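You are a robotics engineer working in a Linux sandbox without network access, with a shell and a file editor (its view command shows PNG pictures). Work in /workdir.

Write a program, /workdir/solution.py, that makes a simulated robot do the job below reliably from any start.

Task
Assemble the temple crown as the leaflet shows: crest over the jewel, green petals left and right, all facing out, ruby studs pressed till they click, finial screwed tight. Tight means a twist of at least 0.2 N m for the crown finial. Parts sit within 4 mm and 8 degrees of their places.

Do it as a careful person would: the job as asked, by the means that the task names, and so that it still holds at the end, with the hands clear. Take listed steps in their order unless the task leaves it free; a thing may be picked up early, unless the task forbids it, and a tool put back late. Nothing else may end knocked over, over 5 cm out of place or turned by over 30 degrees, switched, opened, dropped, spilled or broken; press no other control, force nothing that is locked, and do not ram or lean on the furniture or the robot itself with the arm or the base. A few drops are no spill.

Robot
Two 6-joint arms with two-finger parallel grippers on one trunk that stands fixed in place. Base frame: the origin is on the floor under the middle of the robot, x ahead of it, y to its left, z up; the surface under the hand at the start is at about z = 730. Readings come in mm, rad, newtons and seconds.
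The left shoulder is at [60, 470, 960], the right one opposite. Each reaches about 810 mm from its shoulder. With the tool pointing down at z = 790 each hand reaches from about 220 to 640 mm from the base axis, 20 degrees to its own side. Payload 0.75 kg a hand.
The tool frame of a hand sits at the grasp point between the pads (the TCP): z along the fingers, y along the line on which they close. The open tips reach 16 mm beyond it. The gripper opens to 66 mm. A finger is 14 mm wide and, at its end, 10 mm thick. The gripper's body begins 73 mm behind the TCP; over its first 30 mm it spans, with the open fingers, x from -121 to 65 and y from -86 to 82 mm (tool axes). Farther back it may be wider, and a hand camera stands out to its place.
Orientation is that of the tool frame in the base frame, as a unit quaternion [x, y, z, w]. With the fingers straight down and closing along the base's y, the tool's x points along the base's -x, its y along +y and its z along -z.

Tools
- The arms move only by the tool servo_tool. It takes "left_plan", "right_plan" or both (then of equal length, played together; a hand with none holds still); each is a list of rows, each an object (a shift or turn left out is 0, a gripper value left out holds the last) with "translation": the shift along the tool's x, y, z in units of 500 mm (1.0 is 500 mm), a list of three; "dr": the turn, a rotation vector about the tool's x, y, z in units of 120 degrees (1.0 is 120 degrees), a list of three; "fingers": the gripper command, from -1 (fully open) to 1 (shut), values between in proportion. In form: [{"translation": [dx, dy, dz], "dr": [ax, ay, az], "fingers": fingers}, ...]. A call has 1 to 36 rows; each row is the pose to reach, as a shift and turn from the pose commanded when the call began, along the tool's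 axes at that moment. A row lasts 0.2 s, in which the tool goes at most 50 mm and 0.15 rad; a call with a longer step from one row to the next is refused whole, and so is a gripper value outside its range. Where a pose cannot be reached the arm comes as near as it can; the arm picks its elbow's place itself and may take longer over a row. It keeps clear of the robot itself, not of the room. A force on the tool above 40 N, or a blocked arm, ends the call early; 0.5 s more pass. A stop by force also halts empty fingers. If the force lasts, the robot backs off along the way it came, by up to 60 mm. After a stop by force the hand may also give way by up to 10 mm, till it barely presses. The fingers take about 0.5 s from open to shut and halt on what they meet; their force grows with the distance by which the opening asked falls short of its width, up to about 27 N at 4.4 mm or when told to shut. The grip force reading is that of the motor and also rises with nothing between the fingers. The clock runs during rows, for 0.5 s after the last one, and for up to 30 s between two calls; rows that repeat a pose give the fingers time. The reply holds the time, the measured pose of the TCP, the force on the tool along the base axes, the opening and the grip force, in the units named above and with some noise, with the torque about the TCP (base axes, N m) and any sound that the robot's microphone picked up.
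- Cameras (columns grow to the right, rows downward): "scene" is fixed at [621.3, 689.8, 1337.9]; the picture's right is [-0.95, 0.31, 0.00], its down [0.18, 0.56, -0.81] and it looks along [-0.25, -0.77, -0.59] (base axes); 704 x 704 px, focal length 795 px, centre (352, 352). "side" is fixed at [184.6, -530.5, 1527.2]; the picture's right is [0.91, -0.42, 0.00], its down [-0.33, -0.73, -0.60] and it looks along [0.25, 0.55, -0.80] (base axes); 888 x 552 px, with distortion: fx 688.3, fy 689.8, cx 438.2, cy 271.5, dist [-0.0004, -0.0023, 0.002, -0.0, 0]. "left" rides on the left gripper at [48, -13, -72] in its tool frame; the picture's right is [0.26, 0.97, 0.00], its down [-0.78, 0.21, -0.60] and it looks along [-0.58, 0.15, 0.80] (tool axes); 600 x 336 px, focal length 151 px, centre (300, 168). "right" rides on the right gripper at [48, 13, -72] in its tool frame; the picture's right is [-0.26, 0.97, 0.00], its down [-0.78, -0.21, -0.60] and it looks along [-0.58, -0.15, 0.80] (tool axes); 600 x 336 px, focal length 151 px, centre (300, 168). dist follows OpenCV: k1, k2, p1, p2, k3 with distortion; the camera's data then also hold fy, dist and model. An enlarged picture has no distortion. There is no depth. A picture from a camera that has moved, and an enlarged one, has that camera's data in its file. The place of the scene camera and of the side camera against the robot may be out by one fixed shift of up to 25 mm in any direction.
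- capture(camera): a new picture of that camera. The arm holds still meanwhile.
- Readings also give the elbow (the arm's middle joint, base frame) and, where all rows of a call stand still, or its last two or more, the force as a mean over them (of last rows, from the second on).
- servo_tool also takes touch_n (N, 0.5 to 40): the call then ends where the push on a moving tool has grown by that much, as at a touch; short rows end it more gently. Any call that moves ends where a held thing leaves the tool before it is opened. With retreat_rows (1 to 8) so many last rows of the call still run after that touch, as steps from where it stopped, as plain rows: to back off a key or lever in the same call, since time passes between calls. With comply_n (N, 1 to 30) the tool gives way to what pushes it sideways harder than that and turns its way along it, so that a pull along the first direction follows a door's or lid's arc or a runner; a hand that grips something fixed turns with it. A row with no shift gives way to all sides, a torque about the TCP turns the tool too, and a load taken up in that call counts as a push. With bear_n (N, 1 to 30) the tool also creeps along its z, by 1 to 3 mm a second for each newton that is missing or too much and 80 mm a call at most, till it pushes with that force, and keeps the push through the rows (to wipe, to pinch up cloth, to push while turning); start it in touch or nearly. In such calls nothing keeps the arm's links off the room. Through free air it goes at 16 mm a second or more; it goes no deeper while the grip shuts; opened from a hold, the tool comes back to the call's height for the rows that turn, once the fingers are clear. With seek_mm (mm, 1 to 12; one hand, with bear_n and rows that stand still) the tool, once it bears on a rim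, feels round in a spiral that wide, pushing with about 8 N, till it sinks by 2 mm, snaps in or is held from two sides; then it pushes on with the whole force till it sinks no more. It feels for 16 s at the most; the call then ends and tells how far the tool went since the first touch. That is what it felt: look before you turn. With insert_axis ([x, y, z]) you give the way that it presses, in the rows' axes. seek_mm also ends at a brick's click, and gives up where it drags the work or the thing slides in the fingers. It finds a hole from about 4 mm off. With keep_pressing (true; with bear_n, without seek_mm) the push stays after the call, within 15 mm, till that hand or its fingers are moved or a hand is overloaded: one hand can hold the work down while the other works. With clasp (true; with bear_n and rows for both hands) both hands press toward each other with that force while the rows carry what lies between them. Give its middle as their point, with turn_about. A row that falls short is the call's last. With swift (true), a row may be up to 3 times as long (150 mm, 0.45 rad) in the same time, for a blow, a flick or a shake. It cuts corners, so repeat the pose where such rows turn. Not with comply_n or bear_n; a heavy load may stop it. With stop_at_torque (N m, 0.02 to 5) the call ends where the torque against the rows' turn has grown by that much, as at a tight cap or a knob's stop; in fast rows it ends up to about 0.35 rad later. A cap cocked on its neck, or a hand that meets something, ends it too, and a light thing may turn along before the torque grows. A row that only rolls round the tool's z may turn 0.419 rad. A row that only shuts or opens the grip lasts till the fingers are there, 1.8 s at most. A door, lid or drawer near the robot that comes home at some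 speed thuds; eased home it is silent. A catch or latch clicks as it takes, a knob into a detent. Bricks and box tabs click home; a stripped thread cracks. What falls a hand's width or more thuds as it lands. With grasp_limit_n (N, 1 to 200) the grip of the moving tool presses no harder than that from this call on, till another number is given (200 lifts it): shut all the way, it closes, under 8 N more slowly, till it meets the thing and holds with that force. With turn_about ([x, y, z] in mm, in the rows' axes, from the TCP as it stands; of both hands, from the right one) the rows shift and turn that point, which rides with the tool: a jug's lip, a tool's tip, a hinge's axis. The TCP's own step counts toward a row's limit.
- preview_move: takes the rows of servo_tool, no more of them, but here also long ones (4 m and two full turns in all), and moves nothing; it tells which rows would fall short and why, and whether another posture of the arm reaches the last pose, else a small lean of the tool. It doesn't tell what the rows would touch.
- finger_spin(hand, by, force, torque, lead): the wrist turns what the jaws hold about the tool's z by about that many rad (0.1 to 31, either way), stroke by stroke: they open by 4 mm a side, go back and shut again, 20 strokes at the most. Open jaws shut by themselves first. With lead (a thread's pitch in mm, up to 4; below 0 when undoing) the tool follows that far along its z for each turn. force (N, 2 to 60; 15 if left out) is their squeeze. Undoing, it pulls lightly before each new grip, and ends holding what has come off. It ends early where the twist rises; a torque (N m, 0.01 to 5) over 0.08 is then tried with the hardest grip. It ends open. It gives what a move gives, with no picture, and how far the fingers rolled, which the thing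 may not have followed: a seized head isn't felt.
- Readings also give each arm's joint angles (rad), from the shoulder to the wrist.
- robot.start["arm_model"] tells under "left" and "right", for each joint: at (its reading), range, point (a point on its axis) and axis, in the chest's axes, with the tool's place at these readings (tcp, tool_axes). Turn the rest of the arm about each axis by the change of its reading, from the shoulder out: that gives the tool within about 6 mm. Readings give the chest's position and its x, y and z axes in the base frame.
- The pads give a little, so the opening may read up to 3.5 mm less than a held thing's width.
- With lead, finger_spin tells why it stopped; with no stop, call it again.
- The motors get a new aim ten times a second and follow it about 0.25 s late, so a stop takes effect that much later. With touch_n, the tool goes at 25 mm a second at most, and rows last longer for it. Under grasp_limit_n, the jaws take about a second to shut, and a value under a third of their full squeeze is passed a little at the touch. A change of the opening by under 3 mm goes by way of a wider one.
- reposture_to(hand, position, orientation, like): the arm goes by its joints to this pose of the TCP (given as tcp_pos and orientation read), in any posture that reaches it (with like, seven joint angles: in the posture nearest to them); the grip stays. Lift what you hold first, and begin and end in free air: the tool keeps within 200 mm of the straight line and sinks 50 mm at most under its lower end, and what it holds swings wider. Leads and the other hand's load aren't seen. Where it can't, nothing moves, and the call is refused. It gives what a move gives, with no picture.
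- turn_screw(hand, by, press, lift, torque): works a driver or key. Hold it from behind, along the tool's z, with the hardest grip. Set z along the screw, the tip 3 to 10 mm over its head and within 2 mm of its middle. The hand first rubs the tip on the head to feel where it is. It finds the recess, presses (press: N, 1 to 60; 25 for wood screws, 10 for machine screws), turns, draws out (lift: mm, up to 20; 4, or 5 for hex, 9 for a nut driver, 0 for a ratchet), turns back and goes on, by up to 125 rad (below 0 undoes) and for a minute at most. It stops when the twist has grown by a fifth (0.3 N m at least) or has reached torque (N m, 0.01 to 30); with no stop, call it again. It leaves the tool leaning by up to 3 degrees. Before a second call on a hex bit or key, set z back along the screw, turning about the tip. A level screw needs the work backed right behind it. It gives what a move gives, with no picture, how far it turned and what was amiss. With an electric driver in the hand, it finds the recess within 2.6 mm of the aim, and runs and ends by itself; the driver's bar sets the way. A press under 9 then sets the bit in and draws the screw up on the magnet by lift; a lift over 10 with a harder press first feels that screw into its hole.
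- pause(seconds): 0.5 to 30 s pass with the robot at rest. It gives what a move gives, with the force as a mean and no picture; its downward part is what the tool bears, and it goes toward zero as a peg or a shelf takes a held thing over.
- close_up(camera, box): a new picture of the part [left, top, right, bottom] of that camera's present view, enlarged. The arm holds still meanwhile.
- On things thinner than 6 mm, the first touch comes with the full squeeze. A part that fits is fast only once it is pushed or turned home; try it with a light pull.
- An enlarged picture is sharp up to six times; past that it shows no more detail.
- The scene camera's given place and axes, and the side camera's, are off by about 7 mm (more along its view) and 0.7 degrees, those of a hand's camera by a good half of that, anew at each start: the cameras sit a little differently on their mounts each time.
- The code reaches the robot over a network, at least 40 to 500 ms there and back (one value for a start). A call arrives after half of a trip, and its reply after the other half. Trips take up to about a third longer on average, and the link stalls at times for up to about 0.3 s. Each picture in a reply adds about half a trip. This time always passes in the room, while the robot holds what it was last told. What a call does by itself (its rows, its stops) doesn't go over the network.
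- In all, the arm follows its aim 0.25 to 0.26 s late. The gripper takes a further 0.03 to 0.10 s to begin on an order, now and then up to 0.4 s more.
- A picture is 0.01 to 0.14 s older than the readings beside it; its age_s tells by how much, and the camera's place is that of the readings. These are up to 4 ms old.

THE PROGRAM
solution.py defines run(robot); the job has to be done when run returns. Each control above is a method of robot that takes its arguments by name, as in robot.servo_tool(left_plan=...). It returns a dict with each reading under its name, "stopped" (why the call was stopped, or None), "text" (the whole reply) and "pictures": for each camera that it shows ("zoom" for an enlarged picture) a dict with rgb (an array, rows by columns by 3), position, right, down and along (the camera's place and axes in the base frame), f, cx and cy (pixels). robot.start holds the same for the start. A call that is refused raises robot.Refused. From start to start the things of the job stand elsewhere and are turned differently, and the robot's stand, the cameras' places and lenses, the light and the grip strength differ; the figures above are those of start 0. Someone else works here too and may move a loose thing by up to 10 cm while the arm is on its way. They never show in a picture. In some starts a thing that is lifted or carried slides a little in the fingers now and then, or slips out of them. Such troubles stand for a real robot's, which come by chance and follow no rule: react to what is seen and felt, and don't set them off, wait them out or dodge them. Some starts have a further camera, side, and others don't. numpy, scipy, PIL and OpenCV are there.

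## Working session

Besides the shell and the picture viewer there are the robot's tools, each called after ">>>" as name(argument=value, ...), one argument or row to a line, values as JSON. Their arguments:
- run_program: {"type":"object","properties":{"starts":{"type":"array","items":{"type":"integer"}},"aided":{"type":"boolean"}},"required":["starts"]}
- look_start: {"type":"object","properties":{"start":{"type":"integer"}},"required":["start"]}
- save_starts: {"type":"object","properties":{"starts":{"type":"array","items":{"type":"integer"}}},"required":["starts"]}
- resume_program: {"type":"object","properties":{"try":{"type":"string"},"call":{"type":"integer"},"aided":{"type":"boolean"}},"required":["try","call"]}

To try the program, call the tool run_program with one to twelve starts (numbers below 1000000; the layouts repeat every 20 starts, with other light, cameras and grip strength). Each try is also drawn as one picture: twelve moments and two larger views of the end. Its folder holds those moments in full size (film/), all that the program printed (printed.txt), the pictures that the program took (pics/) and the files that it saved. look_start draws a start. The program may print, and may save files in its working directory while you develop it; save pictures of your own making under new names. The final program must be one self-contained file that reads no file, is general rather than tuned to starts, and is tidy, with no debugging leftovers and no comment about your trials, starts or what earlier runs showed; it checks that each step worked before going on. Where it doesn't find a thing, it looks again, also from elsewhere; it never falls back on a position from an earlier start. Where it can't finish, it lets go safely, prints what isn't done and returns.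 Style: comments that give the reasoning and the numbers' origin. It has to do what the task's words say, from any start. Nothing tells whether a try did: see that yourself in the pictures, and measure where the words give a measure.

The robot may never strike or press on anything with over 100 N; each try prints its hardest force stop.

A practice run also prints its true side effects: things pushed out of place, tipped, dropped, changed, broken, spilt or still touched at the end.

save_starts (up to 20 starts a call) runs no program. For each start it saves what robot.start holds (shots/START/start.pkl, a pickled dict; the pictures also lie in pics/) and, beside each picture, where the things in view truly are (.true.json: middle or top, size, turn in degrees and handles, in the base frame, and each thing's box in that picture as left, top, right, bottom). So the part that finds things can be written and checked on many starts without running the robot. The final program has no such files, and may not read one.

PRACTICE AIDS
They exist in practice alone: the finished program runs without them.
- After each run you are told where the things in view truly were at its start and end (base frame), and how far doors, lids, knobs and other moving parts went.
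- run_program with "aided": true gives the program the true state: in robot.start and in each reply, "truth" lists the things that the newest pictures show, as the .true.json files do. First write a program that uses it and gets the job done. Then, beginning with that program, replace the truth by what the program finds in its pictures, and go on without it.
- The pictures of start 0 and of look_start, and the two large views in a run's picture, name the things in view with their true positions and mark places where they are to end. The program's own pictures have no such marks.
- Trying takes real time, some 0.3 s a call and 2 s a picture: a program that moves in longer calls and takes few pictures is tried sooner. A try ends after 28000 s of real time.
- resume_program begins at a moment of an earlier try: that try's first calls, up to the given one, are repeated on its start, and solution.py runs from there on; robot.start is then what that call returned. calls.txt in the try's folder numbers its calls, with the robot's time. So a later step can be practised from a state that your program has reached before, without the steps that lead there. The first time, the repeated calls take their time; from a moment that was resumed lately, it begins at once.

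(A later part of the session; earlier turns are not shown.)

```bash
cd /workdir && cat src/a_geom.py src/e_hand.py src/f_arm.py
```

```text
"""Assembles the temple crown in the order of its leaflet.

All work is done in the tray frame: its origin is on the mat under the spindle, x points from the
jewel to the halo slot, z up; lengths are in mm.  The readings of the arms are off by degrees, so
each arm first calibrates itself by looking at the tray, whose measures are known.
"""
import copy
import itertools
import re

import cv2
import numpy as np
from scipy.optimize import least_squares
from scipy.sparse.csgraph import dijkstra
from scipy.spatial import ConvexHull
from scipy.spatial.transform import Rotation

X, Y, Z = np.eye(3)
DEG = np.pi / 180


class Trouble(Exception):
    """A step didn't come out as it should."""


# ---------------------------------------------------------------------------------------------
# Poses: 4 x 4 matrices
# ---------------------------------------------------------------------------------------------

def unit(v):
    return v / np.maximum(np.linalg.norm(v, axis=-1, keepdims=True), 1e-9)


def norm(v):
    return float(np.linalg.norm(v))


def rot(v):
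    return cv2.Rodrigues(np.asarray(v, float))[0]


def rotvec(R):
    return Rotation.from_matrix(R).as_rotvec()


def plane_turn(a, i, j):
    """Rotations by the angles a (one or many) that carry axis i toward axis j."""
    R = np.zeros(np.shape(a) + (3, 3)) + np.eye(3)
    R[..., i, i] = R[..., j, j] = np.cos(a)
    R[..., j, i], R[..., i, j] = np.sin(a), -np.sin(a)
    return R


def rx(a):
    return plane_turn(a, 1, 2)


def ry(a):
    return plane_turn(a, 2, 0)


def rz(a):
    return plane_turn(a, 0, 1)


def pose(p=(0, 0, 0), R=np.eye(3)):
    T = np.zeros(np.broadcast_shapes(np.shape(p)[:-1], R.shape[:-2]) + (4, 4))
    T[..., :3, :3], T[..., :3, 3], T[..., 3, 3] = R, p, 1
    return T


def small(x):
    """The pose for a shift x[:3] and a rotation vector x[3:6]."""
    return pose(x[:3], rot(x[3:6]))


def inv(T):
    R = np.swapaxes(T[..., :3, :3], -1, -2)
    return pose(-(R @ T[..., :3, 3:])[..., 0], R)


def apply(T, P):
    return np.asarray(P, float) @ T[:3, :3].T + T[:3, 3]


def shifted(T, d):
    return pose(T[..., :3, 3] + d, T[..., :3, :3])


def turned(T, w, about):
    """T after a turn by the rotation vector w about a point."""
    R = rot(w)
    return pose(about + R @ (T[:3, 3] - about), R @ T[:3, :3])


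def gap(A, B):
    """Shift and rotation vector that lead from A to B, along the outer axes."""
    turn = B[..., :3, :3] @ np.swapaxes(A[..., :3, :3], -1, -2)
    return np.concatenate([B[..., :3, 3] - A[..., :3, 3], rotvec(turn)], -1)


def between(A, B, t):
    d = gap(A, B) * t
    return pose(A[:3, 3] + d[:3], rot(d[3:]) @ A[:3, :3])


def heading(a):
    return np.stack([np.cos(a), np.sin(a), np.zeros_like(a)], -1)


def leaning(yaw, lean):
    """Tool axes with the closing line level and the camera toward `yaw`.

    A positive lean moves the wrist toward the camera's side, which brings the camera down."""
    return rz(yaw) @ ry(lean) @ np.diag([1.0, -1, -1])


def wrap(a, period=2 * np.pi):
    return (a + period / 2) % period - period / 2


# ---------------------------------------------------------------------------------------------
# The hand's shape in the tool frame, measured in pictures that each hand took of the other
# ---------------------------------------------------------------------------------------------

TIP = np.array([3.0, 0, 16])  # the middle of the fingertips' ends, a little toward the camera


def finger(side):
    """The finger on the +y or -y side when shut; the cuts are at z = 16, -35, -52 and -73."""
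    tip, middle = TIP + box((-5, 5), (0, 2.5 * side), [0]), box((-22, 17), (3 * side, 25 * side), [-35])
    root = box((-29, 26), (3 * side, 28 * side), (-52, -73))
    return Shape([np.vstack([tip, middle]), np.vstack([middle, root])], blur=2.5)


FINGERS = {side: finger(side) for side in (1, -1)}
# The fingers' rail and its plate, the two camera housings, and the wrist.
HAND_BODY = Shape([box((-22, 22), (-86, 86), (-73, -105)), box((-36, 36), (-50, 50), (-95, -105)),
                   box((-121, -30), (-25, 25), (-93, -160)), box((30, 65), (-25, 25), (-70, -105)),
                   box((-40, 40), (-45, 45), (-100, -235))], spacing=5, blur=10)
LINK = Shape([box((-35, 35), (-35, 35), (-30, 330))], spacing=15, blur=10)  # upper arm or forearm


def finger_points(width):
    return np.vstack([shape.points + side * width / 2 * Y for side, shape in FINGERS.items()])
# ---------------------------------------------------------------------------------------------
# The arms.  Link lengths and joint ranges are those of robot.start["arm_model"].
# ---------------------------------------------------------------------------------------------

UPPER_ARM, FOREARM, HAND = np.array([60.0, 0, 300]), 300.0, 199.7
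# Joint angles that are used: inside the ranges, and away from a straight or folded elbow and from
# a straight wrist, where the arm follows badly.
LOWEST = np.array([-2.5, -0.65, 0.55, -2.6, 0.3, -2.9])
HIGHEST = np.array([2.5, 1.15, 2.5, 2.6, 2.1, 2.9])
# Friction lets each joint rest this far on either side of its aim (rad), as steps to and fro show.
PLAY = np.array([3, 11.5, 8, 1.5, 1.5, 4]) * 1e-3
STIFFNESS = np.array([100, 250, 200, 45, 80, 10]) * 1e3  # N mm for each rad that a joint is off its aim


def forward(q):
    """Tool poses in the shoulder's frame, for one or many sets of six joint angles."""
    q = np.moveaxis(np.asarray(q, float), -1, 0)
    upper = rz(q[0]) @ ry(q[1])
    fore = upper @ ry(q[2])
    hand = fore @ rz(q[3]) @ ry(q[4]) @ rz(q[5])
    return pose(upper @ UPPER_ARM + fore[..., 2] * FOREARM + hand[..., 2] * HAND, hand)


def backward(T):
    """Joint angles with the elbow up; beyond the reach the elbow comes out straight."""
    wrist = T[..., :3, 3] - T[..., :3, 2] * HAND
    upper, crank = norm(UPPER_ARM), np.arctan2(UPPER_ARM[0], UPPER_ARM[2])
    bend = np.arccos(np.clip(((wrist ** 2).sum(-1) - upper ** 2 - FOREARM ** 2) / (2 * upper * FOREARM), -1, 1))
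    waist = np.arctan2(wrist[..., 1], wrist[..., 0])
    shoulder = (np.arctan2(np.hypot(wrist[..., 0], wrist[..., 1]), wrist[..., 2]) - crank
                - np.arctan2(FOREARM * np.sin(bend), upper + FOREARM * np.cos(bend)))
    M = ry(-shoulder - bend - crank) @ rz(-waist) @ T[..., :3, :3]
    return np.stack([waist, shoulder, bend + crank, np.arctan2(M[..., 1, 2], M[..., 0, 2]),
                     np.arccos(np.clip(M[..., 2, 2], -1, 1)), np.arctan2(M[..., 2, 1], -M[..., 2, 0])], -1)


def slack(q):
    """How far the joints stay inside the angles that are used (rad); below 0 outside them."""
    return np.minimum(q - LOWEST, HIGHEST - q).min(-1)


class Arm:
    """One arm with its hand camera.  Poses are true ones, in the tray frame; joint angles are as read."""

    # How far the joints' zeros (6), the shoulder's frame (6) and the camera's mount (6) may be off.
    DOUBT = np.r_[0.01, 0.01, 0.02, 0.05, 0.05, 0.05, [15] * 3, [0.01] * 3, [4] * 3, [0.007] * 3]

    def __init__(self, robot, side, tray):
        self.robot, self.side = robot, side
        self.shoulder = np.add(robot.start["chest position"], robot.start["arm_model"][side]["point"][1])
        self.root = inv(tray) @ pose(self.shoulder)
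        self.errors, self.sightings, self.nudge = np.zeros(18), [], np.eye(4)
        self.opening, self.gripped, self.heard = 66.0, 0.0, []
        self.take(robot.start)
        # A picture tells the tool's pose too, by its camera's; the two readings differ by a fixed shift.
        self.whole = View(robot.start["pictures"][side])
        told = self.whole.told
        self.mount = pose([48.35, 12.8 if side == "right" else -12.8, -72.4], forward(self.q)[:3, :3].T @ told[:3, :3])
        self.bias = forward(self.q)[:3, 3] - (told @ inv(self.mount))[:3, 3]
        self.resume()
        self.adrift = False

    # --- readings and the calibrated model ---

    def read(self, name):
        return self.reply[f"{self.side}_{name}"]

    def take(self, reply):
        self.reply = reply
        self.heard += re.findall(r"\w+", " ".join(re.findall("heard:(.*)", reply["text"])))
        self.q = backward(pose(self.read("tcp_pos") - self.shoulder,
                               Rotation.from_quat(self.read("orientation")).as_matrix()))

    @property
    def width(self):
        return self.read("gripper_width")

    @property
    def push(self):
        """The upward force on the tool (N); friction alone reads up to 3 going down and -5 going up."""
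        return self.read("wrist_force")[2]

    @property
    def tool(self):
        return self.tool_at(self.q)

    T = tool  # as the carrier of what it holds

    @property
    def lens(self):
        """The camera's pose in the tool frame."""
        return self.mount @ small(self.errors[12:])

    def tool_at(self, q):
        return self.nudge @ self.root @ small(self.errors[6:12]) @ forward(q + self.errors[:6])

    def joints_for(self, T):
        return backward(inv(self.nudge @ self.root @ small(self.errors[6:12])) @ T) - self.errors[:6]

    def learn(self, view, information):
        """Fits the arm's errors to all views of the tray so far, of which this is the newest."""
        # What the model can't follow: about 0.3 mm and 0.1 degrees at the tool.
        lever = np.eye(6)
        lever[:3, 3:] = np.cross(self.tool[:3, 3], np.eye(3)).T
        rest = lever @ np.linalg.inv(belief(0.3, 0.1)) @ lever.T
        weight = np.linalg.inv(np.linalg.inv(information) + rest)
        self.sightings.append((self.q, inv(view.T), np.linalg.cholesky(weight).T))
        q, tray, roots = (np.array(column) for column in zip(*self.sightings))

        def misfit(e):
            return gap(np.eye(4), self.root @ small(e[6:12]) @ forward(q + e[:6]) @ self.mount @ small(e[12:]) @ tray)

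        def residuals(e):
            r = (roots @ misfit(e)[..., None])[..., 0]
            r /= (1 + (r ** 2).sum(1, keepdims=True) / 25) ** 0.25  # one bad fit mustn't spoil the rest
            return np.r_[r.ravel(), e / self.DOUBT]

        self.errors = least_squares(residuals, self.errors, x_scale=self.DOUBT, method="lm").x
        # That rest holds for poses near this one, so it is made up for until the next view.
        self.nudge = small(-rest @ weight @ misfit(self.errors)[-1])

    # --- pictures ---

    def picture(self, at=None, zoom=1):
        """A view from the hand camera, enlarged about the point `at`."""
        whole = self.whole.at(self.tool @ self.lens)
        half = whole.size / zoom / 2
        middle = whole.size / 2 if at is None else np.clip(whole.project(at), half, whole.size - half)
        reply = self.robot.close_up(camera=self.side, box=np.r_[middle - half, middle + half].tolist())
        view = View(reply["pictures"]["zoom"])
        self.q = backward(shifted(view.told @ inv(self.mount), self.bias))
        view.T = self.tool @ self.lens
        return view

    def links(self, q):
        """The poses of the upper arm and of the forearm."""
        upper = self.root @ pose(R=rz(q[..., 0]) @ ry(q[..., 1]))
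        return upper, upper @ pose(UPPER_ARM, ry(q[..., 2]))

    def solids(self, q, width):
        """The two fingers, the hand and the links at these joint angles."""
        tool = self.tool_at(q)
        fingers = [(self, shape, tool @ pose(side * width / 2 * Y)) for side, shape in FINGERS.items()]
        return fingers + [(self, HAND_BODY, tool)] + [(self, LINK, T) for T in self.links(q)]

    # --- moves ---

    def resume(self):
        """Takes the readings for the aim, after the robot has set that by itself."""
        self.aim = self.goal = self.q
        self.sag, self.edge, self.adrift = np.zeros(6), np.zeros(6), True

    def anchor(self):
        """Makes the aim known again, in free air: rows only tell how far it is to move."""
        q = self.q
        try:
            self.take(self.robot.reposture_to(hand=self.side, position=self.read("tcp_pos"),
                                              orientation=self.read("orientation"), like=self.read("joint angles")))
        except self.robot.Refused:
            return
        self.resume()
        self.aim, self.goal, self.adrift = q, q, False

    def send(self, aims, **options):
        """Plays these aims for the joints, a row each; a row that would be too long is split."""
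        aims = np.vstack([self.aim, aims])
        d = gap(forward(aims[:-1]), forward(aims[1:]))
        counts = np.maximum(np.linalg.norm(d[:, :3], axis=1) / 45, np.linalg.norm(d[:, 3:], axis=1) / 0.14) + 1
        aims = np.vstack([np.linspace(a, b, int(n) + 1)[1:] for a, b, n in zip(aims, aims[1:], counts)])
        for first in range(0, len(aims), 36):
            part = aims[first:first + 36]
            steps = gap(np.eye(4), inv(forward(self.aim)) @ forward(part))
            plan = [{"translation": (s[:3] / 500).tolist(), "dr": (s[3:] / (120 * DEG)).tolist(),
                     "fingers": float(np.clip(1 - self.opening / 33, -1, 1))} for s in steps]
            self.take(self.robot.servo_tool(**{self.side + "_plan": plan}, **options))
            self.aim = part[-1]
            if self.reply["stopped"]:
                self.resume()
                return False
        return True

    def follow(self, goals, opening=None, **options):
        """Leads the joints through the goals, and makes up for sag and friction."""
        aims = []
        for goal in np.clip(goals, LOWEST - 0.1, HIGHEST + 0.05):
            self.edge = np.where(np.abs(goal - self.goal) > 1e-4, np.sign(goal - self.goal), self.edge)
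            self.goal = goal
            aims.append(goal + self.sag + PLAY * self.edge)
        if opening is not None:
            self.opening = opening
        return self.send(aims, **options)

    def swing(self, corners, step=35.0, **options):
        """Goes through these joint angles, straight in joint space, and eases off at both ends."""
        corners = np.array([self.goal] + list(corners))
        fine = np.vstack([np.linspace(a, b, 30) for a, b in zip(corners, corners[1:])])
        T = forward(fine)
        d = gap(T[:-1], T[1:])
        # A row may go 50 mm and turn 0.15 rad; the rest is left for the change of friction.
        cost = np.maximum(np.linalg.norm(d[:, :3], axis=1) / step, np.linalg.norm(d[:, 3:], axis=1) / 0.115)
        way = np.r_[0, np.cumsum(cost + 1e-9)]
        count = int(way[-1]) + 2
        at = np.interp(np.arange(1, count + 1), [0, 1, count - 1, count], [0, 0.5, count - 1.5, count - 1])
        goals = np.array([np.interp(at / (count - 1) * way[-1], way, column) for column in fine.T]).T
        return self.follow(goals, **options)

    def glide(self, T, step=10.0, rest=0, **options):
        """Goes straight to the pose T, at so many mm a row, and rests there for some rows."""
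        start = self.tool_at(self.goal)
        d = gap(start, T)
        count = int(max(norm(d[:3]) / step, norm(d[3:]) / 0.1)) + 1
        along = np.minimum(np.arange(1, count + rest + 1) / count, 1)
        return self.follow([self.joints_for(between(start, T, t)) for t in along], **options)

    def grip(self, opening, **options):
        """Sets the fingers; the second row gives them time."""
        return self.follow([self.goal] * 2, opening, **options)

    def miss(self, T, point=(0, 0, 0)):
        """Where a point that rides with the tool is, from where it would be at the pose T."""
        return apply(self.tool, point) - apply(T, point)

    def levers(self, point):
        """How a point that rides with the tool shifts (mm) and turns with each joint (6 x 6, for a rad)."""
        return gap(self.tool @ pose(point), self.tool_at(self.q + 1e-4 * np.eye(6)) @ pose(point)).T / 1e-4

    def steer(self, T, drop, point):
        """One step down the upright through the pose T, which also corrects the aim sideways."""
        level = shifted(T, self.miss(T, point)[2] * Z)
        here, goal = self.joints_for(level), self.joints_for(shifted(level, -drop * Z))
        # Each move strays by some 0.4 mm, so a small miss is only made up for in part.
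        gain = np.interp(norm(self.miss(T, point)[:2]), [0.5, 2], [0.5, 0.9])
        wanted = step = goal - here + gain * (here - self.q)
        # Turning a joint back across its play is unsure by mm.  So where one of the stiff joints would
        # have to for a small step, it waits, as long as the others can stand in for it.
        levers = self.levers(point) * np.c_[[1, 1, 1, 20, 20, 20]]  # a degree counts as 0.35 mm
        waiting = np.zeros(6, bool)
        for joint in (1, 2, 0, 5, 1):
            if step[joint] * self.edge[joint] < 0 and abs(step[joint]) < 0.015:
                trial = waiting | (np.arange(6) == joint)
                other = np.linalg.lstsq(levers * ~trial, levers @ wanted, rcond=1e-3)[0] * ~trial
                if norm(levers @ (other - wanted)) < 0.45:
                    waiting, step = trial, other
        edge = np.where(step != 0, np.sign(step), self.edge)
        aim = self.goal + self.sag + step + PLAY * edge
        self.goal, self.sag, self.edge = goal, aim - goal - PLAY * edge, edge
        if not self.send(np.linspace(self.aim, aim, int(drop / 8) + 2)[1:]):
            raise Trouble(f"the {self.side} hand was stopped on its way down")

    def descend(self, T, height, within, point=TIP):
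        """Goes down through free air until that point is so high over where it is at the pose T, and
        no more than `within` aside.  The arm repeats to half a mm as long as it keeps going one way."""
        spare = 3
        for _ in range(25):
            miss = self.miss(T, point)
            left = miss[2] - height
            if left > 0.4 + within / 2:
                self.steer(T, min(left, max(0.6 * left, 2.5 * within)), point)
            elif norm(miss[:2]) > within and spare:
                self.steer(T, 0, point)
                spare -= 1
            else:
                return

    def lift(self, height, step=15.0):
        """Raises the tool by so many mm as read, which may take a higher aim; False if it is held fast."""
        top = self.tool[2, 3] + height
        for _ in range(4):
            left = top - self.tool[2, 3]
            if left < 2.5:
                break
            if not self.glide(shifted(self.tool_at(self.goal), left * Z), step) or self.push < -12:
                return False
        return True

    def settle(self):
        """Takes the height at which the tool is held up for its goal."""
        goal = self.tool_at(self.goal)
        self.goal = self.joints_for(shifted(goal, (self.tool[2, 3] - goal[2, 3]) * Z))

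    def bear(self, force, point):
        """Bears down on what stops that point, with about so many N beyond the friction, by 2 N a row.

        A lower goal would push sideways as well, since the arm is softer in some ways than in others;
        so each joint's aim is moved by what its share of this force bends it."""
        self.settle()
        bend = -self.levers(point)[2] / STIFFNESS
        aim = self.goal + self.sag + PLAY * np.sign(bend) + force * bend
        self.edge = np.sign(bend)
        return self.send(np.linspace(self.aim, aim, int(abs(force - self.push) / 2) + 2)[1:])

    def relax(self):
        """Stops pushing, without moving: the aims go to the middle of the joints' play."""
        self.settle()
        self.edge = np.zeros(6)
        self.send([self.goal + self.sag] * 2)

    def roll(self, angle, **options):
        """Turns the last joint to this angle, and keeps the aims of the others."""
        turn = (angle - self.goal[5]) * np.eye(6)[5]
        self.goal = self.goal + turn
        return self.send(np.linspace(self.aim, self.aim + turn, int(abs(turn[5]) / 0.13) + 2)[1:], **options)
```

```bash
cd /workdir && cat src/g_parts.py src/h_plan.py
```

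```text
# ---------------------------------------------------------------------------------------------
# The parts, measured in close-ups.  A part's origin is where it bears when assembled.
# ---------------------------------------------------------------------------------------------

def hole(x, y, z, radius=3.5):
    return circle(np.array([x, y, z]), radius, 14, ANY)


def grip(point, R, overlap, tip=TIP):
    """Tool pose with the axes R whose fingertips reach so far beyond a point."""
    return pose(point - R @ (tip - overlap * Z), R)


class Kind:
    """A sort of part.  grips: (tool pose in the part's frame, width there) for each way to hold it.
    turns: in how many yaws it looks the same, 36 standing for any.  tilts: the angles about its y
    at which it rests on level ground."""

    def __init__(self, name, shape, grips, turns=1, tilts=(0,)):
        self.name, self.shape = name, shape
        self.grips, self.widths = (np.array(column) for column in zip(*grips))
        self.turns = pose(R=rz(np.arange(turns) * 2 * np.pi / turns))
        self.stances = [rz(yaw * DEG) @ ry(tilt * DEG) for tilt in tilts
                        for yaw in range(0, 360 if tilt % 180 else 360 // turns, 15)]

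    def held(self, grip, width):
        """The same kind with no other grip than this."""
        return Kind(self.name, self.shape, [(grip, width)], len(self.turns))


def blade(half_width, height):
    """The pointed outline that the petals and the crest share."""
    return plate(np.array([(0.7, 0), (0.92, 0.15), (1, 0.35), (0.9, 0.55), (0.66, 0.72), (0, 1)]) * [half_width, height])


def leaf(name, pieces, height, edges):
    """A flat part with its face toward -x and a 14 x 15 mm tab.  It is held by its faces at this
    height; one that lies flat is held by its edges, at this (height, width)."""
    grips = [(grip(height * Z, leaning(yaw, lean), 3), 4.0)
             for yaw in (-90 * DEG, 90 * DEG) for lean in np.arange(-45, 46, 7.5) * DEG]
    grips += [(grip(edges[0] * Z, leaning(yaw, lean), 1.2), edges[1])
              for yaw in (0, np.pi) for lean in (-90 * DEG, 90 * DEG)]
    return Kind(name, Shape(pieces + [plate([(5.5, -15), (7, -13.5), (7, 0)])], spacing=1.2), grips, 1, (90, -90))


def across(height, width, overlap, yaws=(0,), rise=0.0, tip=TIP):
    """Grips across a round part's axis, from all sides; `rise` keeps a leaning tip's corner up."""
    return [(grip((height + rise * abs(np.sin(lean))) * Z, leaning(yaw * DEG, lean), overlap, tip), width)
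            for yaw in yaws for lean in np.arange(-180, 180, 7.5) * DEG]


def bead(name, profile, overlap, tilts=(0, 180)):
    """A tier or ring with a 7 mm hole down its middle, held where it is widest."""
    radius, height = max(profile)
    shape = Shape([lathe(profile)], np.vstack([hole(0, 0, 0), hole(0, 0, profile[-1][1])]))
    return Kind(name, shape, across(height, 2 * radius, overlap), 36, tilts)


STUD_CIRCLE, WIDE_SHOULDER = 33.0, 38.0
STUD_HOLES = STUD_CIRCLE * heading(np.arange(30, 360, 60) * DEG) + WIDE_SHOULDER * Z
BASE = Kind("base", Shape([lathe([(62, 0), (62, BASE_TOP)], 60), lathe([(3, BASE_TOP), (3, SPINDLE_TOP)], 16)],
                          SLOT_MOUTHS), across(20, 124, 5))
# The leaves are held above their jewels, which end 24 mm (petals) and 32 mm (crest) over the tab.
RED_PETAL = leaf("red petal", [blade(18, 46)], 33, (16, 36))
GREEN_PETAL = leaf("green petal", [blade(18, 46)], 33, (16, 36))
CREST = leaf("crest", [blade(19, 68)], 41, (23, 38))
HALO = leaf("halo", [plate([(48.5 * np.sin(a), 92.5 - 48.5 * np.cos(a)) for a in np.arange(0, 181, 10) * DEG]),
                     plate([(9, 0), (9, 50)])], 105, (30, 18))
WIDE_TIER = Kind("wide tier",
                 Shape([lathe([(44.7, 0), (45.1, 20), (44.5, 34), (42.7, WIDE_SHOULDER)], 60),
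                        lathe([(20, WIDE_SHOULDER), (20, 56)])],
                       np.vstack([hole(0, 0, 56)] + [hole(*p, 4.0) for p in STUD_HOLES])),
                 [g for g in across(49, 40, 5, range(0, 60, 10)) if g[0][2, 2] < -0.6], 6)
ROUND_TIER = bead("round tier", [(19.3, 0), (25.5, 9), (27.2, 14), (27.25, 17.5), (26.1, 23), (23.2, 28), (18, 32)], 8)
RING = bead("beaded ring", [(19.3, 0), (21, 3.5), (21.6, 6.5), (21, 9.5), (19.3, 13)], 3, [0])  # the same both ways up
SMALL_TIER = bead("small tier", [(17.3, 0), (19.1, 5), (19.8, 10), (19.5, 15), (18, 20), (15.2, 24), (12.1, 27)], 5)
STUD = Kind("ruby stud", Shape([lathe([(6.5, 0), (6.5, 8.5)], 20), lathe([(5.5, 8.5), (5.5, 10.5), (3, 13.3)], 20),
                                lathe([(2.5, -7), (2.5, 0)], 12)], spacing=1.0),
            across(7.5, 13, 3.5, rise=3), 36, [90])
FINIAL = Kind("finial", Shape([lathe([(13, 0), (13, 12.5)], 30),
                               lathe([(6, 12.5), (10.3, 16.5), (11.5, 21.5), (10.3, 26.5), (5, 31)], 30),
                               lathe([(7, 31), (7, 32), (4, 34)], 20), lathe([(4, 34), (3.4, 39), (0.3, 45.5)], 16)],
                              spacing=1.5), across(8, 26, 4, tip=TIP * Z), 36, (0, 100))
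LEAVES, BEADS = (RED_PETAL, GREEN_PETAL, CREST, HALO), (ROUND_TIER, RING, SMALL_TIER)
# Points on what is red or green on a face: the petals' enamel, and the jewels of crest and base.
ENAMEL = np.array([[-2, -10, 16], [-2, 10, 16], [-2, 0, 31], [-2, -5, 7], [-2, 5, 7]], float)
FACES = {RED_PETAL: ENAMEL, GREEN_PETAL: ENAMEL, CREST: box([-3.5], (-1.5, 0, 1.5), (24.5, 27.5)),
         BASE: box([-65], (-2, 0, 2), (16, 20))}
HALF_TURN = pose(R=rz(np.pi))


class Place:
    """Where a part can sit: its pose on a carrier (None for the tray), how deep it goes in to get
    there, and how far the tool may lean from the upright there."""

    def __init__(self, on, seat, depth=0.0, lean=53 * DEG):
        self.on, self.seat, self.depth, self.lean = on, seat, depth, lean
        self.origin = self  # stays with the copies that differ only in yaw, or by a measurement

    def turned(self, turn):
        other = copy.copy(self)
        other.seat = self.seat @ turn
        return other

    @property
    def T(self):
        return self.seat if self.on is None else self.on.T @ self.seat


class Thing:
    """A part and where it is, or was before it got lost; one in a hand has that arm for a carrier."""

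    def __init__(self, kind, place):
        self.kind, self.shape, self.place, self.lost = kind, kind.shape, place, place is None
        self.hold = None  # the grip by which it was taken last

    @property
    def T(self):
        return self.place.T

    @property
    def middle(self):
        return apply(self.T, self.shape.middle)

    def move(self, T):
        """Notes that it is at the pose T, on the same carrier."""
        self.place = copy.copy(self.place)
        self.place.seat = T if self.place.on is None else inv(self.place.on.T) @ T

    def rides_on(self, other):
        on = self.place and self.place.on
        return on is other or isinstance(on, Thing) and on.rides_on(other)


def in_rack(x, y, z, depth):
    return Place(None, pose([x, y, z]), depth)


PETAL_RACKS = [in_rack(x, y, 20, 15) for y in (-150, -220, -290) for x in (-50, 20)]
CREST_RACK, HALO_STAND = in_rack(100, -160, 20, 15), in_rack(175, -275, 20, 35)
STUD_RACKS = [in_rack(x, y, 12, 7) for x in (180, 130) for y in (-50, 0, 50)]
# ---------------------------------------------------------------------------------------------
# Room to move.  Hands come to the work straight from above, so a map of heights tells it all.
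# ---------------------------------------------------------------------------------------------

def placed_pieces(shape, T):
    return [(apply(T, corners), planes @ inv(T)) for corners, planes in zip(shape.pieces, shape.planes)]


class Relief:
    """The heights of all that stands about, a pixel to the mm."""

    CORNER, SIZE = np.array([-330, -660]), np.array([800, 1320])

    def __init__(self, solids, ground=None):
        """solids: (shape, pose) of all that stands on another relief or on the table."""
        height = np.full(self.SIZE, TABLE, np.float32) if ground is None else ground.height.copy()
        for corners, planes in (piece for solid in solids for piece in placed_pieces(*solid)):
            low = np.clip(corners.min(0)[:2] - self.CORNER, 0, self.SIZE).astype(int)
            high = np.clip(corners.max(0)[:2] - self.CORNER + 2, 0, self.SIZE).astype(int)
            area = np.s_[low[0]:high[0], low[1]:high[1]]
            xy = np.moveaxis(np.mgrid[area], 0, -1) + self.CORNER
            bottom, top = passage(planes, np.dstack([xy, 0 * xy[..., 0]]), Z)
            height[area] = np.maximum(height[area], np.where(bottom < top, top, TABLE))
        self.height, self.grown = height, {}

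    def widened(self, margin):
        if margin not in self.grown:
            disc = cv2.getStructuringElement(cv2.MORPH_ELLIPSE, (2 * margin + 1,) * 2)
            self.grown[margin] = cv2.dilate(np.ceil(self.height).astype(np.int16), disc).ravel()
        return self.grown[margin]

    def cells(self, T, points):
        """The map's cells under the points at each of the poses T, and the points' heights."""
        P = T[:, :3, :3].astype(np.float32) @ points.T.astype(np.float32) + T[:, :3, 3:].astype(np.float32)
        i, j = (np.clip(P[:, k] - self.CORNER[k] + 0.5, 0, self.SIZE[k] - 1).astype(np.int32) for k in (0, 1))
        return i * self.SIZE[1] + j, P[:, 2]

    def under(self, T, points):
        return self.height.ravel()[self.cells(T, points)[0]]

    def rise(self, T, points, margins):
        """How far the points at each of the poses T must rise to be clear by each sideways margin."""
        cells, heights = self.cells(T, points)
        return np.array([(self.widened(margin)[cells] - heights).max(1) for margin in margins])

    def squeeze(self, T, width):
        """The cost of having the hand at the poses T: 0 with 6 mm around the fingers, inf where it hits."""
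        fingers = self.rise(T, finger_points(width), (1, 2, 3, 4, 6)) < 0
        body = self.rise(T, HAND_BODY.points, (4, 6, 8, 11, 15)) < -6
        return np.array([np.inf, 8, 4, 2, 1, 0])[(fingers & body).sum(0)]


class Passage:
    """Tells where an arm is free to travel, with its fingers so far open and the points of its load."""

    # On its way the arm strays by up to a cm sideways and sags by up to 15 mm.  The narrower
    # margins do only near the ends of a route.
    ASIDE, BELOW = (15, 8, 4, 2), np.array([22, 12, 6, 2])

    def __init__(self, arm, relief, width, loads):
        self.arm, self.relief = arm, relief
        self.points = np.vstack([finger_points(width)[::3], HAND_BODY.points] + loads)

    def headroom(self, T):
        """How far the hand must rise from the pose T to travel freely."""
        return self.relief.rise(T[None], self.points, self.ASIDE[:1])[0, 0] + self.BELOW[0] + 1

    def grade(self, q):
        """How many of the margins hand and forearm keep at these joint angles."""
        rise = np.maximum(self.relief.rise(self.arm.tool_at(q), self.points, self.ASIDE),
                          self.relief.rise(self.arm.links(q)[1], LINK.points, self.ASIDE))
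        return (rise < -self.BELOW[:, None]).sum(0)

    def route(self, start, goal):
        """The joint angles at the corners of a free route, found among random ones near the straight one."""
        ends = np.array([start, goal])
        spots, grades = self.arm.tool_at(ends)[:, :3, 3], self.grade(ends)

        def free(q):
            near = np.linalg.norm(self.arm.tool_at(q)[:, None, :3, 3] - spots, axis=-1) < 50
            return self.grade(q) >= np.where(near, grades, len(self.ASIDE)).min(1)

        def length(step):
            return np.linalg.norm(step * [500, 500, 400, 250, 250, 150], axis=-1)

        rng = np.random.default_rng(0)
        along = np.clip(rng.uniform(-0.3, 1.3, (400, 1)), 0, 1)
        aside = rng.normal(size=(400, 6)) * [0.15, 0.3, 0.3, 0.3, 0.3, 0.2] * rng.uniform(0, 1.3, (400, 1))
        nodes = np.clip(start + along * (goal - start) + aside, LOWEST, HIGHEST)
        nodes = np.vstack([ends, nodes[free(nodes)]])
        cost = length(nodes[:, None] - nodes) + 30
        # Only the legs of the shortest route are checked; a blocked one is struck out.
        for _ in range(1500):
            lengths, before = dijkstra(cost, indices=1, return_predecessors=True)
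            if np.isinf(lengths[0]):
                break
            route = [0]
            while route[-1] != 1:
                route.append(before[route[-1]])
            for i, j in zip(route, route[1:]):
                if not free(np.linspace(nodes[i], nodes[j], int(cost[i, j] / 6))).all():
                    cost[i, j] = cost[j, i] = np.inf
                    break
            else:
                return nodes[route[1:]]
        raise Trouble(f"there is no free way for the {self.arm.side} arm")


def furniture(tray):
    """The mat, the racks, the slanted leaflet beyond them, the corner's walls, and the robot's own platform."""
    pieces = [np.vstack([box((268, 470), (-400, 400), [TABLE]), box((418, 470), (-400, 400), [240])]),
              box((-330, 470), (-660, -640), (TABLE, 900)), box((460, 470), (-660, 660), (TABLE, 900)),
              apply(inv(tray), box((-100, 175), (-700, 700), (700, 808)))]
    return Relief([(shape, pose()) for shape in [Shape(pieces, spacing=100), SLAB] + RACK_SHAPES])


def opening_for(width, spare):
    return np.minimum(width + spare, 66.0)


TAKING, LEAVING = 14.0, 7.0  # how much wider than a part the fingers open to take and to leave it


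class Access:
    """The cheapest yaw in which each arm can hold a part by each of its grips at a place.

    cost and turn have a row for each arm and a column for each grip."""

    def __init__(self, arms, relief, kind, place, spare):
        self.place = place
        T = place.T @ kind.turns[None] @ kind.grips[:, None]
        tilt = np.arccos(np.clip(-T[..., 2, 2], -1, 1))
        # The joints need room where the part sits, and where it has come clear.
        lifted = shifted(T, (place.depth + 25) * Z)
        room = np.array([np.minimum(slack(arm.joints_for(T)), slack(arm.joints_for(lifted))) for arm in arms])
        usable = (room > 0) & (tilt < place.lean)
        cost = np.full(tilt.shape, np.inf)
        for width in np.unique(kind.widths):
            these = usable.any(0) & (kind.widths == width)[:, None]
            if these.any():
                cost[these] = relief.squeeze(T[these], opening_for(width, spare))
        cost = cost + (tilt / (45 * DEG)) ** 2 + 3 * ramp(room, 0.3, 0) ** 2 - 0.3 * np.minimum(room, 0.8)
        cost[~usable] = np.inf
        cost[[arm is place.on for arm in arms]] = np.inf
        self.cost, self.turn = cost.min(-1), cost.argmin(-1)


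def best_carry(source, target):
    """The cheapest (cost, arm's index, grip's index) that serves at both places."""
    cost = source.cost + target.cost
    return (cost.min(),) + np.unravel_index(cost.argmin(), cost.shape)
```

```bash
cd /workdir && cat src/i_room.py src/j_finder.py
```

```text
# ---------------------------------------------------------------------------------------------
# The room as the program knows it: cameras, arms and things, and moves through the free air
# ---------------------------------------------------------------------------------------------

# Someone may put a loose part down anywhere, so the hands travel over the highest of them.
ANYTHING_LOOSE = Shape([box((-200, 260), (-450, 550), (TABLE, 45))], spacing=100)


class Room:
    def __init__(self, robot):
        self.robot, self.rng = robot, np.random.default_rng(0)
        scene, fit = find_tray(View(robot.start["pictures"]["scene"]))
        if fit.share < 0.25:
            raise Trouble("the tray isn't in sight")
        seen = scene.told @ inv(scene.T)
        tray = pose([seen[0, 3], seen[1, 3], MAT_HEIGHT], rz(rotvec(seen[:3, :3])[2]))
        self.furniture, self.last_relief = furniture(tray), (None, None)
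        self.arms = [Arm(robot, side, tray) for side in ("left", "right")]
        self.base = Thing(BASE, Place(None, pose()))
        self.things = [self.base]
        self.offering = None  # the arm that holds a thing up for the other to take
        self.cameras = {"scene": scene}
        if "side" in robot.start["pictures"]:
            side = View(robot.start["pictures"]["side"])
            self.cameras["side"] = side.at(inv(tray) @ side.told)
        self.rests = {arm: self.resting_place(arm) for arm in self.arms}

    def other(self, arm):
        return self.arms[arm is self.arms[0]]

    def nearer_arm(self, at):
        return min(self.arms, key=lambda arm: norm(arm.root[:3, 3] - at))

    def held_by(self, arm):
        return [thing for thing in self.things if not thing.lost and thing.place.on is arm]

    def relief(self, *but, more=()):
        """The heights of the furniture, of the things but those and the held ones, and of more solids."""
        solids = [(thing.shape, thing.T) for thing in self.things
                  if thing not in but and not thing.lost and not isinstance(thing.place.on, Arm)] + list(more)
        key = b"".join(T.tobytes() for _, T in solids)
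        if key != self.last_relief[0]:
            self.last_relief = key, Relief(solids, self.furniture)
        return self.last_relief[1]

    def parked(self, arm):
        return np.abs(arm.goal - self.rests[arm]).max() < 0.1

    # --- moves ---

    def passage(self, arm, opening=None):
        loads = [apply(thing.place.seat, thing.shape.points[::3]) for thing in self.held_by(arm)]
        more = [(ANYTHING_LOOSE, pose())]
        if self.offering is self.other(arm):
            more += [solid[1:] for solid in self.offering.solids(self.offering.q, self.offering.width)]
            more += [(thing.shape, thing.T) for thing in self.held_by(self.offering)]
        return Passage(arm, self.relief(more=more), max(arm.width, opening or 0), loads)

    def clear_height(self, arm, T, least, opening=None):
        """The height over the pose T from which the hand can travel, or as near to it as the arm reaches."""
        heights = np.linspace(0, max(self.passage(arm, opening).headroom(T), least), 30)
        room = slack(arm.joints_for(shifted(T, np.outer(heights, Z))))
        return heights[np.cumprod(room >= min(room[0], 0) - 0.02).sum() - 1]

    def rise(self, arm, least=0.0):
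        arm.lift(self.clear_height(arm, arm.tool, least))

    def travel(self, arm, q, opening=None):
        """Takes the hand over all that stands about, to these joint angles."""
        if arm.adrift:
            arm.anchor()
        if not arm.swing(self.passage(arm, opening).route(arm.goal, q), opening=opening):
            raise Trouble(f"the {arm.side} arm was stopped on its way")

    def hover(self, arm, T, least, opening=None):
        """Brings the hand over the pose T, the other arm having made way."""
        if self.offering is not self.other(arm):
            self.park(self.other(arm))
        self.travel(arm, arm.joints_for(shifted(T, self.clear_height(arm, T, least, opening) * Z)), opening)

    def resting_place(self, arm):
        """Joint angles off to the arm's side at which it hides least of the tray from the fixed cameras."""
        outward = 1 if arm.side == "left" else -1
        spots = np.vstack([box(range(-100, 240, 60), range(-300, 480, 60), [20]),
                           box(range(-60, 61, 30), range(-60, 61, 30), (40, 100, 160))])

        def hidden(q):
            return sum(np.any([shape.hides(T, view.eye, spots) for _, shape, T in arm.solids(q, 66)], 0).sum()
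                       for view in self.cameras.values()) + 20 * abs(q[0])

        rests = np.array([[outward * waist, shoulder, elbow, 0, 1.4, 0] for waist in (-0.1, 0.1, 0.5, 0.9, 1.3)
                          for shoulder, elbow in ((-0.45, 1.8), (0.1, 1.35))])
        return min(rests[self.passage(arm).grade(rests) == len(Passage.ASIDE)], key=hidden)

    def park(self, arm):
        if not self.parked(arm):
            self.travel(arm, self.rests[arm])

    # --- pictures ---

    def solids(self, seer=None):
        solids = [(thing, thing.shape, thing.T) for thing in self.things if not thing.lost]
        solids += [(TRAY, shape, pose()) for shape in RACK_SHAPES + [SLAB]]
        for arm in self.arms:
            solids += arm.solids(arm.q, arm.width)[:2 if arm is seer else None]  # its own body is behind it
        return solids

    def look(self, arm, at=None, zoom=1):
        view = arm.picture(at, zoom)
        view.solids = self.solids(arm)
        return view

    def look_close(self, arm, at, radius):
        """The hand camera's picture of all within this radius of a point."""
        distance = norm(at - (arm.tool @ arm.lens)[:3, 3])
        return self.look(arm, at, np.clip(arm.whole.size[1] / 2 * distance / radius / arm.whole.f, 1, 6))

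    def watch(self, name, at=None, radius=None):
        """A fixed camera's picture, of all within a radius of a point if these are given."""
        whole = self.cameras[name]
        half = middle = whole.size / 2
        if at is not None:
            half = half * np.clip(radius * whole.f / norm(at - whole.eye) / half.min(), 1 / 6, 1)
            middle = np.clip(whole.project(at), half, whole.size - half)
        reply = self.robot.close_up(camera=name, box=np.r_[middle - half, middle + half].tolist())
        view = View(reply["pictures"]["zoom"], whole.T)
        view.solids = self.solids()
        return view

    def watchers(self, at, radius, but=()):
        """Close-ups from those fixed cameras that have a free view of some of this region."""
        spots = at + radius * box(*[(-0.4, 0.4)] * 3)
        names = []
        for name, whole in self.cameras.items():
            whole.solids = self.solids()
            if whole.shows(spots, but).sum() >= 3:
                names.append(name)
        return [self.watch(name, at, radius) for name in names]

    # --- calibration ---

    def calibrate(self):
        """Each arm looks at the tray from several sides; the fixed cameras' places are set right, too."""
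        for arm, aside in zip(self.arms, ([60, 200, 10], [60, -130, 20])):
            for attempt in range(12):
                done = len(arm.sightings)
                at = np.array(aside if attempt % 2 else [30, 0, 30], float)
                self.look_from_above(arm, at, 300, lowest=SPINDLE_TOP + 65)
                # The readings are up to 6 degrees off at first, and good to a degree after three views.
                doubt = np.arange(-12, 13, 2) if done < 1 else np.arange(-6, 7, 2) if done < 3 else [0]
                whole = self.look(arm)
                cameras = [turned(whole.T, DEG * np.array(w), arm.tool[:3, 3]) for w in itertools.product(doubt, repeat=3)]
                found, _ = search_tray(whole, np.array(cameras), True)
                views = [found, self.look(arm, at, 2.5).at(found.T)]
                fit = fit_outline(views, lambda eye: tray_outline(eye, True), pose(), [4, 3, 2, 2], belief(30, 10), [self.base, TRAY])
                if fit.share > 0.5 and fit.hits > 120:
                    arm.learn(found.at(inv(fit.T) @ found.T), fit.information)
                if len(arm.sightings) == 5:
                    break
            else:
                raise Trouble(f"the {arm.side} hand's camera doesn't make out the tray")
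        self.park(self.arms[1])
        for name, whole in list(self.cameras.items()):
            cameras = np.array([shifted(whole.T, d) for d in box(*[range(-40, 41, 5)] * 2, [-20, 0, 20])])
            found, _ = search_tray(self.watch(name), cameras, True)
            self.cameras[name] = whole.at(found.T)
            views = [found, self.watch(name, np.array([60.0, -60, 20]), 170)]
            fit = fit_outline(views, lambda eye: tray_outline(eye, True), pose(), [4, 3, 2, 2], belief(30, 10), [self.base, TRAY])
            self.cameras[name] = whole.at(inv(fit.T) @ found.T)
            if fit.share < 0.5 or fit.hits < 120:
                del self.cameras[name]

    def look_from_above(self, arm, at, distance, slant=(0, 60), lowest=0.0):
        """Takes the hand camera to a random place with a free view of a point: so far from it, and
        between these angles from the upright.  The hand stays if it has no such place."""
        self.park(self.other(arm))
        passage, solids = self.passage(arm, 66), [solid for solid in self.solids() if solid[0] is not arm]
        toward = np.arctan2(*(at - arm.root[:3, 3])[1::-1])
        for _ in range(2000):
            yaw, lean, roll = self.rng.uniform([-60, -45, -150], [60, 15, 150]) * DEG
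            R = rz(toward + yaw) @ ry(lean) @ rz(roll) @ np.diag([-1.0, 1, -1])
            camera = pose(R=R) @ arm.lens
            eye = at - camera[:3, 2] * distance * self.rng.uniform(0.85, 1.15)
            T = pose(eye - camera[:3, 3], R)
            q = arm.joints_for(T)
            if (slant[0] < np.arccos(-camera[2, 2]) / DEG < slant[1] and T[2, 3] > lowest and slack(q) > 0.1
                    and passage.grade(q[None])[0] == len(Passage.ASIDE)
                    and not any(shape.hides(S, eye, between(pose(at), pose(eye), 0.15)[None, :3, 3]) for _, shape, S in solids)):
                return self.travel(arm, q, 66)

    def take_bearings(self, arm, at):
        """Adds a view of the racks and the mat's border from where the hand is to the arm's calibration."""
        view, fit = fit_tray(self.look(arm, at, 1.5), [5, 3, 2, 2], prior=belief(5, 2))
        if fit.share > 0.5 and fit.hits > 30:
            arm.learn(view, fit.information)
# ---------------------------------------------------------------------------------------------
# Measuring things whose places are roughly known
# ---------------------------------------------------------------------------------------------

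# Of an outline in the right place 0.7 to 0.95 lies on edges, and of one in a wrong place under 0.45.
GOOD_FIT, SOME_FIT = 0.6, 0.48
# The fingers centre and square what they hold; it can slide, and swing about their closing line.
IN_HAND = belief([2, 0.6, 2], [1.5, 4, 1.5])
ON_THE_MAT = belief([3, 3, 0.1], [0.05, 0.05, 3])
ON_THE_SPINDLE = belief([0.6, 0.6, 0.2], [0.1, 0.1, 4])


def grid(x, y, step):
    """Points on the level 0, in rows along y."""
    return np.stack(np.meshgrid(np.arange(*x, step), np.arange(*y, step), [0.0], indexing="ij"), -1)[:, :, 0]


def around(T, mm, degrees, step):
    """Poses on a level with T, shifted and turned about the upright by up to so much."""
    turns = pose(T[:3, 3], rz(np.arange(-degrees, degrees + 0.1, step) * DEG) @ T[:3, :3])
    return shifted(turns, grid((-mm, mm + 0.1), (-mm, mm + 0.1), step).reshape(-1, 1, 3)).reshape(-1, 4, 4)


def at_rest(T):
    """Information for a part that rests at about this pose: on level ground its height and tilt are known."""
    level = abs(T[2, 2]) > np.cos(2 * DEG)
    return belief([4, 4, 0.3], [0.3, 0.3, 8]) if level else belief([4, 4, 2], 6)


def joint_outline(things):
    """The outline of things that move as one, in the frame of the first."""
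    seats = [inv(things[0].T) @ thing.T for thing in things]
    known = {}

    def outline(eye):
        key = (eye / (0.03 * norm(eye))).round().tobytes()  # it hardly changes within two degrees
        if key not in known:
            parts = []
            for thing, seat in zip(things, seats):
                E = placed(seat, thing.shape.outline(apply(inv(seat), eye)))
                for other, other_seat in zip(things, seats):
                    if other is not thing:
                        E = E[~other.shape.hides(other_seat, eye, E[:, :3])]
                parts.append(E)
            known[key] = np.vstack(parts)
        return known[key]

    return outline


class Finder(Room):
    def with_riders(self, carrier):
        return [carrier] + [thing for thing in self.things if not thing.lost and thing.rides_on(carrier)]

    def crown(self):
        return self.with_riders(self.base)

    def seek(self, things, views, poses, step, prior, tries=2):
        """The best of these poses for things that move as one; of two that look alike, the nearer."""
        way = np.linalg.norm(gap(things[0].T, poses) * [1, 1, 1, 20, 20, 20], axis=1)
        edges = Edges(views, things[0].middle, step, things)
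        return edges.locate(joint_outline(things), poses, prior, tries, 0.03 * way / max(way.max(), 1))

    def measure_crown(self, views):
        """Follows the base, which slides on the mat, and the wide tier, which turns on the spindle."""
        fit = self.seek(self.crown(), views, around(self.base.T, 10, 10, 2.0), 2.0, lambda T: ON_THE_MAT, 1)
        if fit.sought < 60:
            return
        if fit.share < SOME_FIT:
            self.base.lost = True
            raise Trouble("the base isn't where it was")
        self.base.move(fit.T)
        for tier in [thing for thing in self.crown() if thing.kind is WIDE_TIER]:
            fit = self.seek(self.with_riders(tier), views, around(tier.T, 0, 28, 2.0), 1.2, lambda T: ON_THE_SPINDLE, 1)
            if fit.sought > 60 and fit.share > SOME_FIT:
                tier.move(fit.T)

    def measure_in_hand(self, arm, thing, views):
        """Finds how the thing sits in the fingers, also after it has swung or slid in them."""
        pads = arm.tool @ pose(TIP - 4 * Z)
        slips = pose(box(range(-10, 11, 2), [0], range(-6, 15, 2))[:, None], ry(np.arange(-48, 49, 4) * DEG))
        poses = pads @ slips.reshape(-1, 4, 4) @ inv(pads) @ thing.T
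        fit = self.seek([thing], views, poses, 2.0, lambda T: belief_for(T, IN_HAND, pads), 3)
        if fit.sought > 20 and fit.share > SOME_FIT:
            thing.move(fit.T)

    def is_there(self, thing, views):
        """Whether the views show the thing in its place."""
        if thing.rides_on(self.base):
            self.measure_crown(views)
        fit = verdict(views, thing.shape.outline, thing.T, [thing])
        self.noted_verdict(thing, fit, views)
        return fit.sought > 20 and fit.share > SOME_FIT

    def confirm(self, arm, thing):
        """Looks whether the thing is there, before taking it.  One that is plugged in is where its place
        is, so only the others are measured: a leaf that shows its edge gives a worse pose than its rack."""
        view = self.look_close(arm, thing.middle, 1.5 * thing.shape.radius + (40 if thing.rides_on(self.base) else 15))
        self.note([view], thing)
        if thing.rides_on(self.base):
            self.measure_crown([view])
        if thing.place.depth:
            fit = verdict([view], thing.shape.outline, thing.T, [thing])
        elif isinstance(thing.place.on, Arm):
            poses = np.vstack([around(shifted(thing.T, z * Z), 6, 0, 2.0) for z in range(-10, 5, 2)])
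            fit = self.seek([thing], [view], poses, 2.0, lambda T: belief(3, 4))
        else:
            poses = around(thing.T, 10, 0 if len(thing.kind.turns) == 36 and abs(thing.T[2, 2]) > 0.5 else 10, 2.0)
            fit = self.seek([thing], [view], poses, 2.0, lambda T: belief([3, 3, 0.5], [1, 1, 3]))
        self.noted_verdict(thing, fit, [])
        if fit.sought < 20:  # the fingers hide it; they will tell
            return
        if fit.share < SOME_FIT:
            thing.lost = not isinstance(thing.place.on, Arm)
            raise Trouble(f"the {thing.kind.name} isn't where it should be")
        if not thing.place.depth:
            thing.move(fit.T)
```

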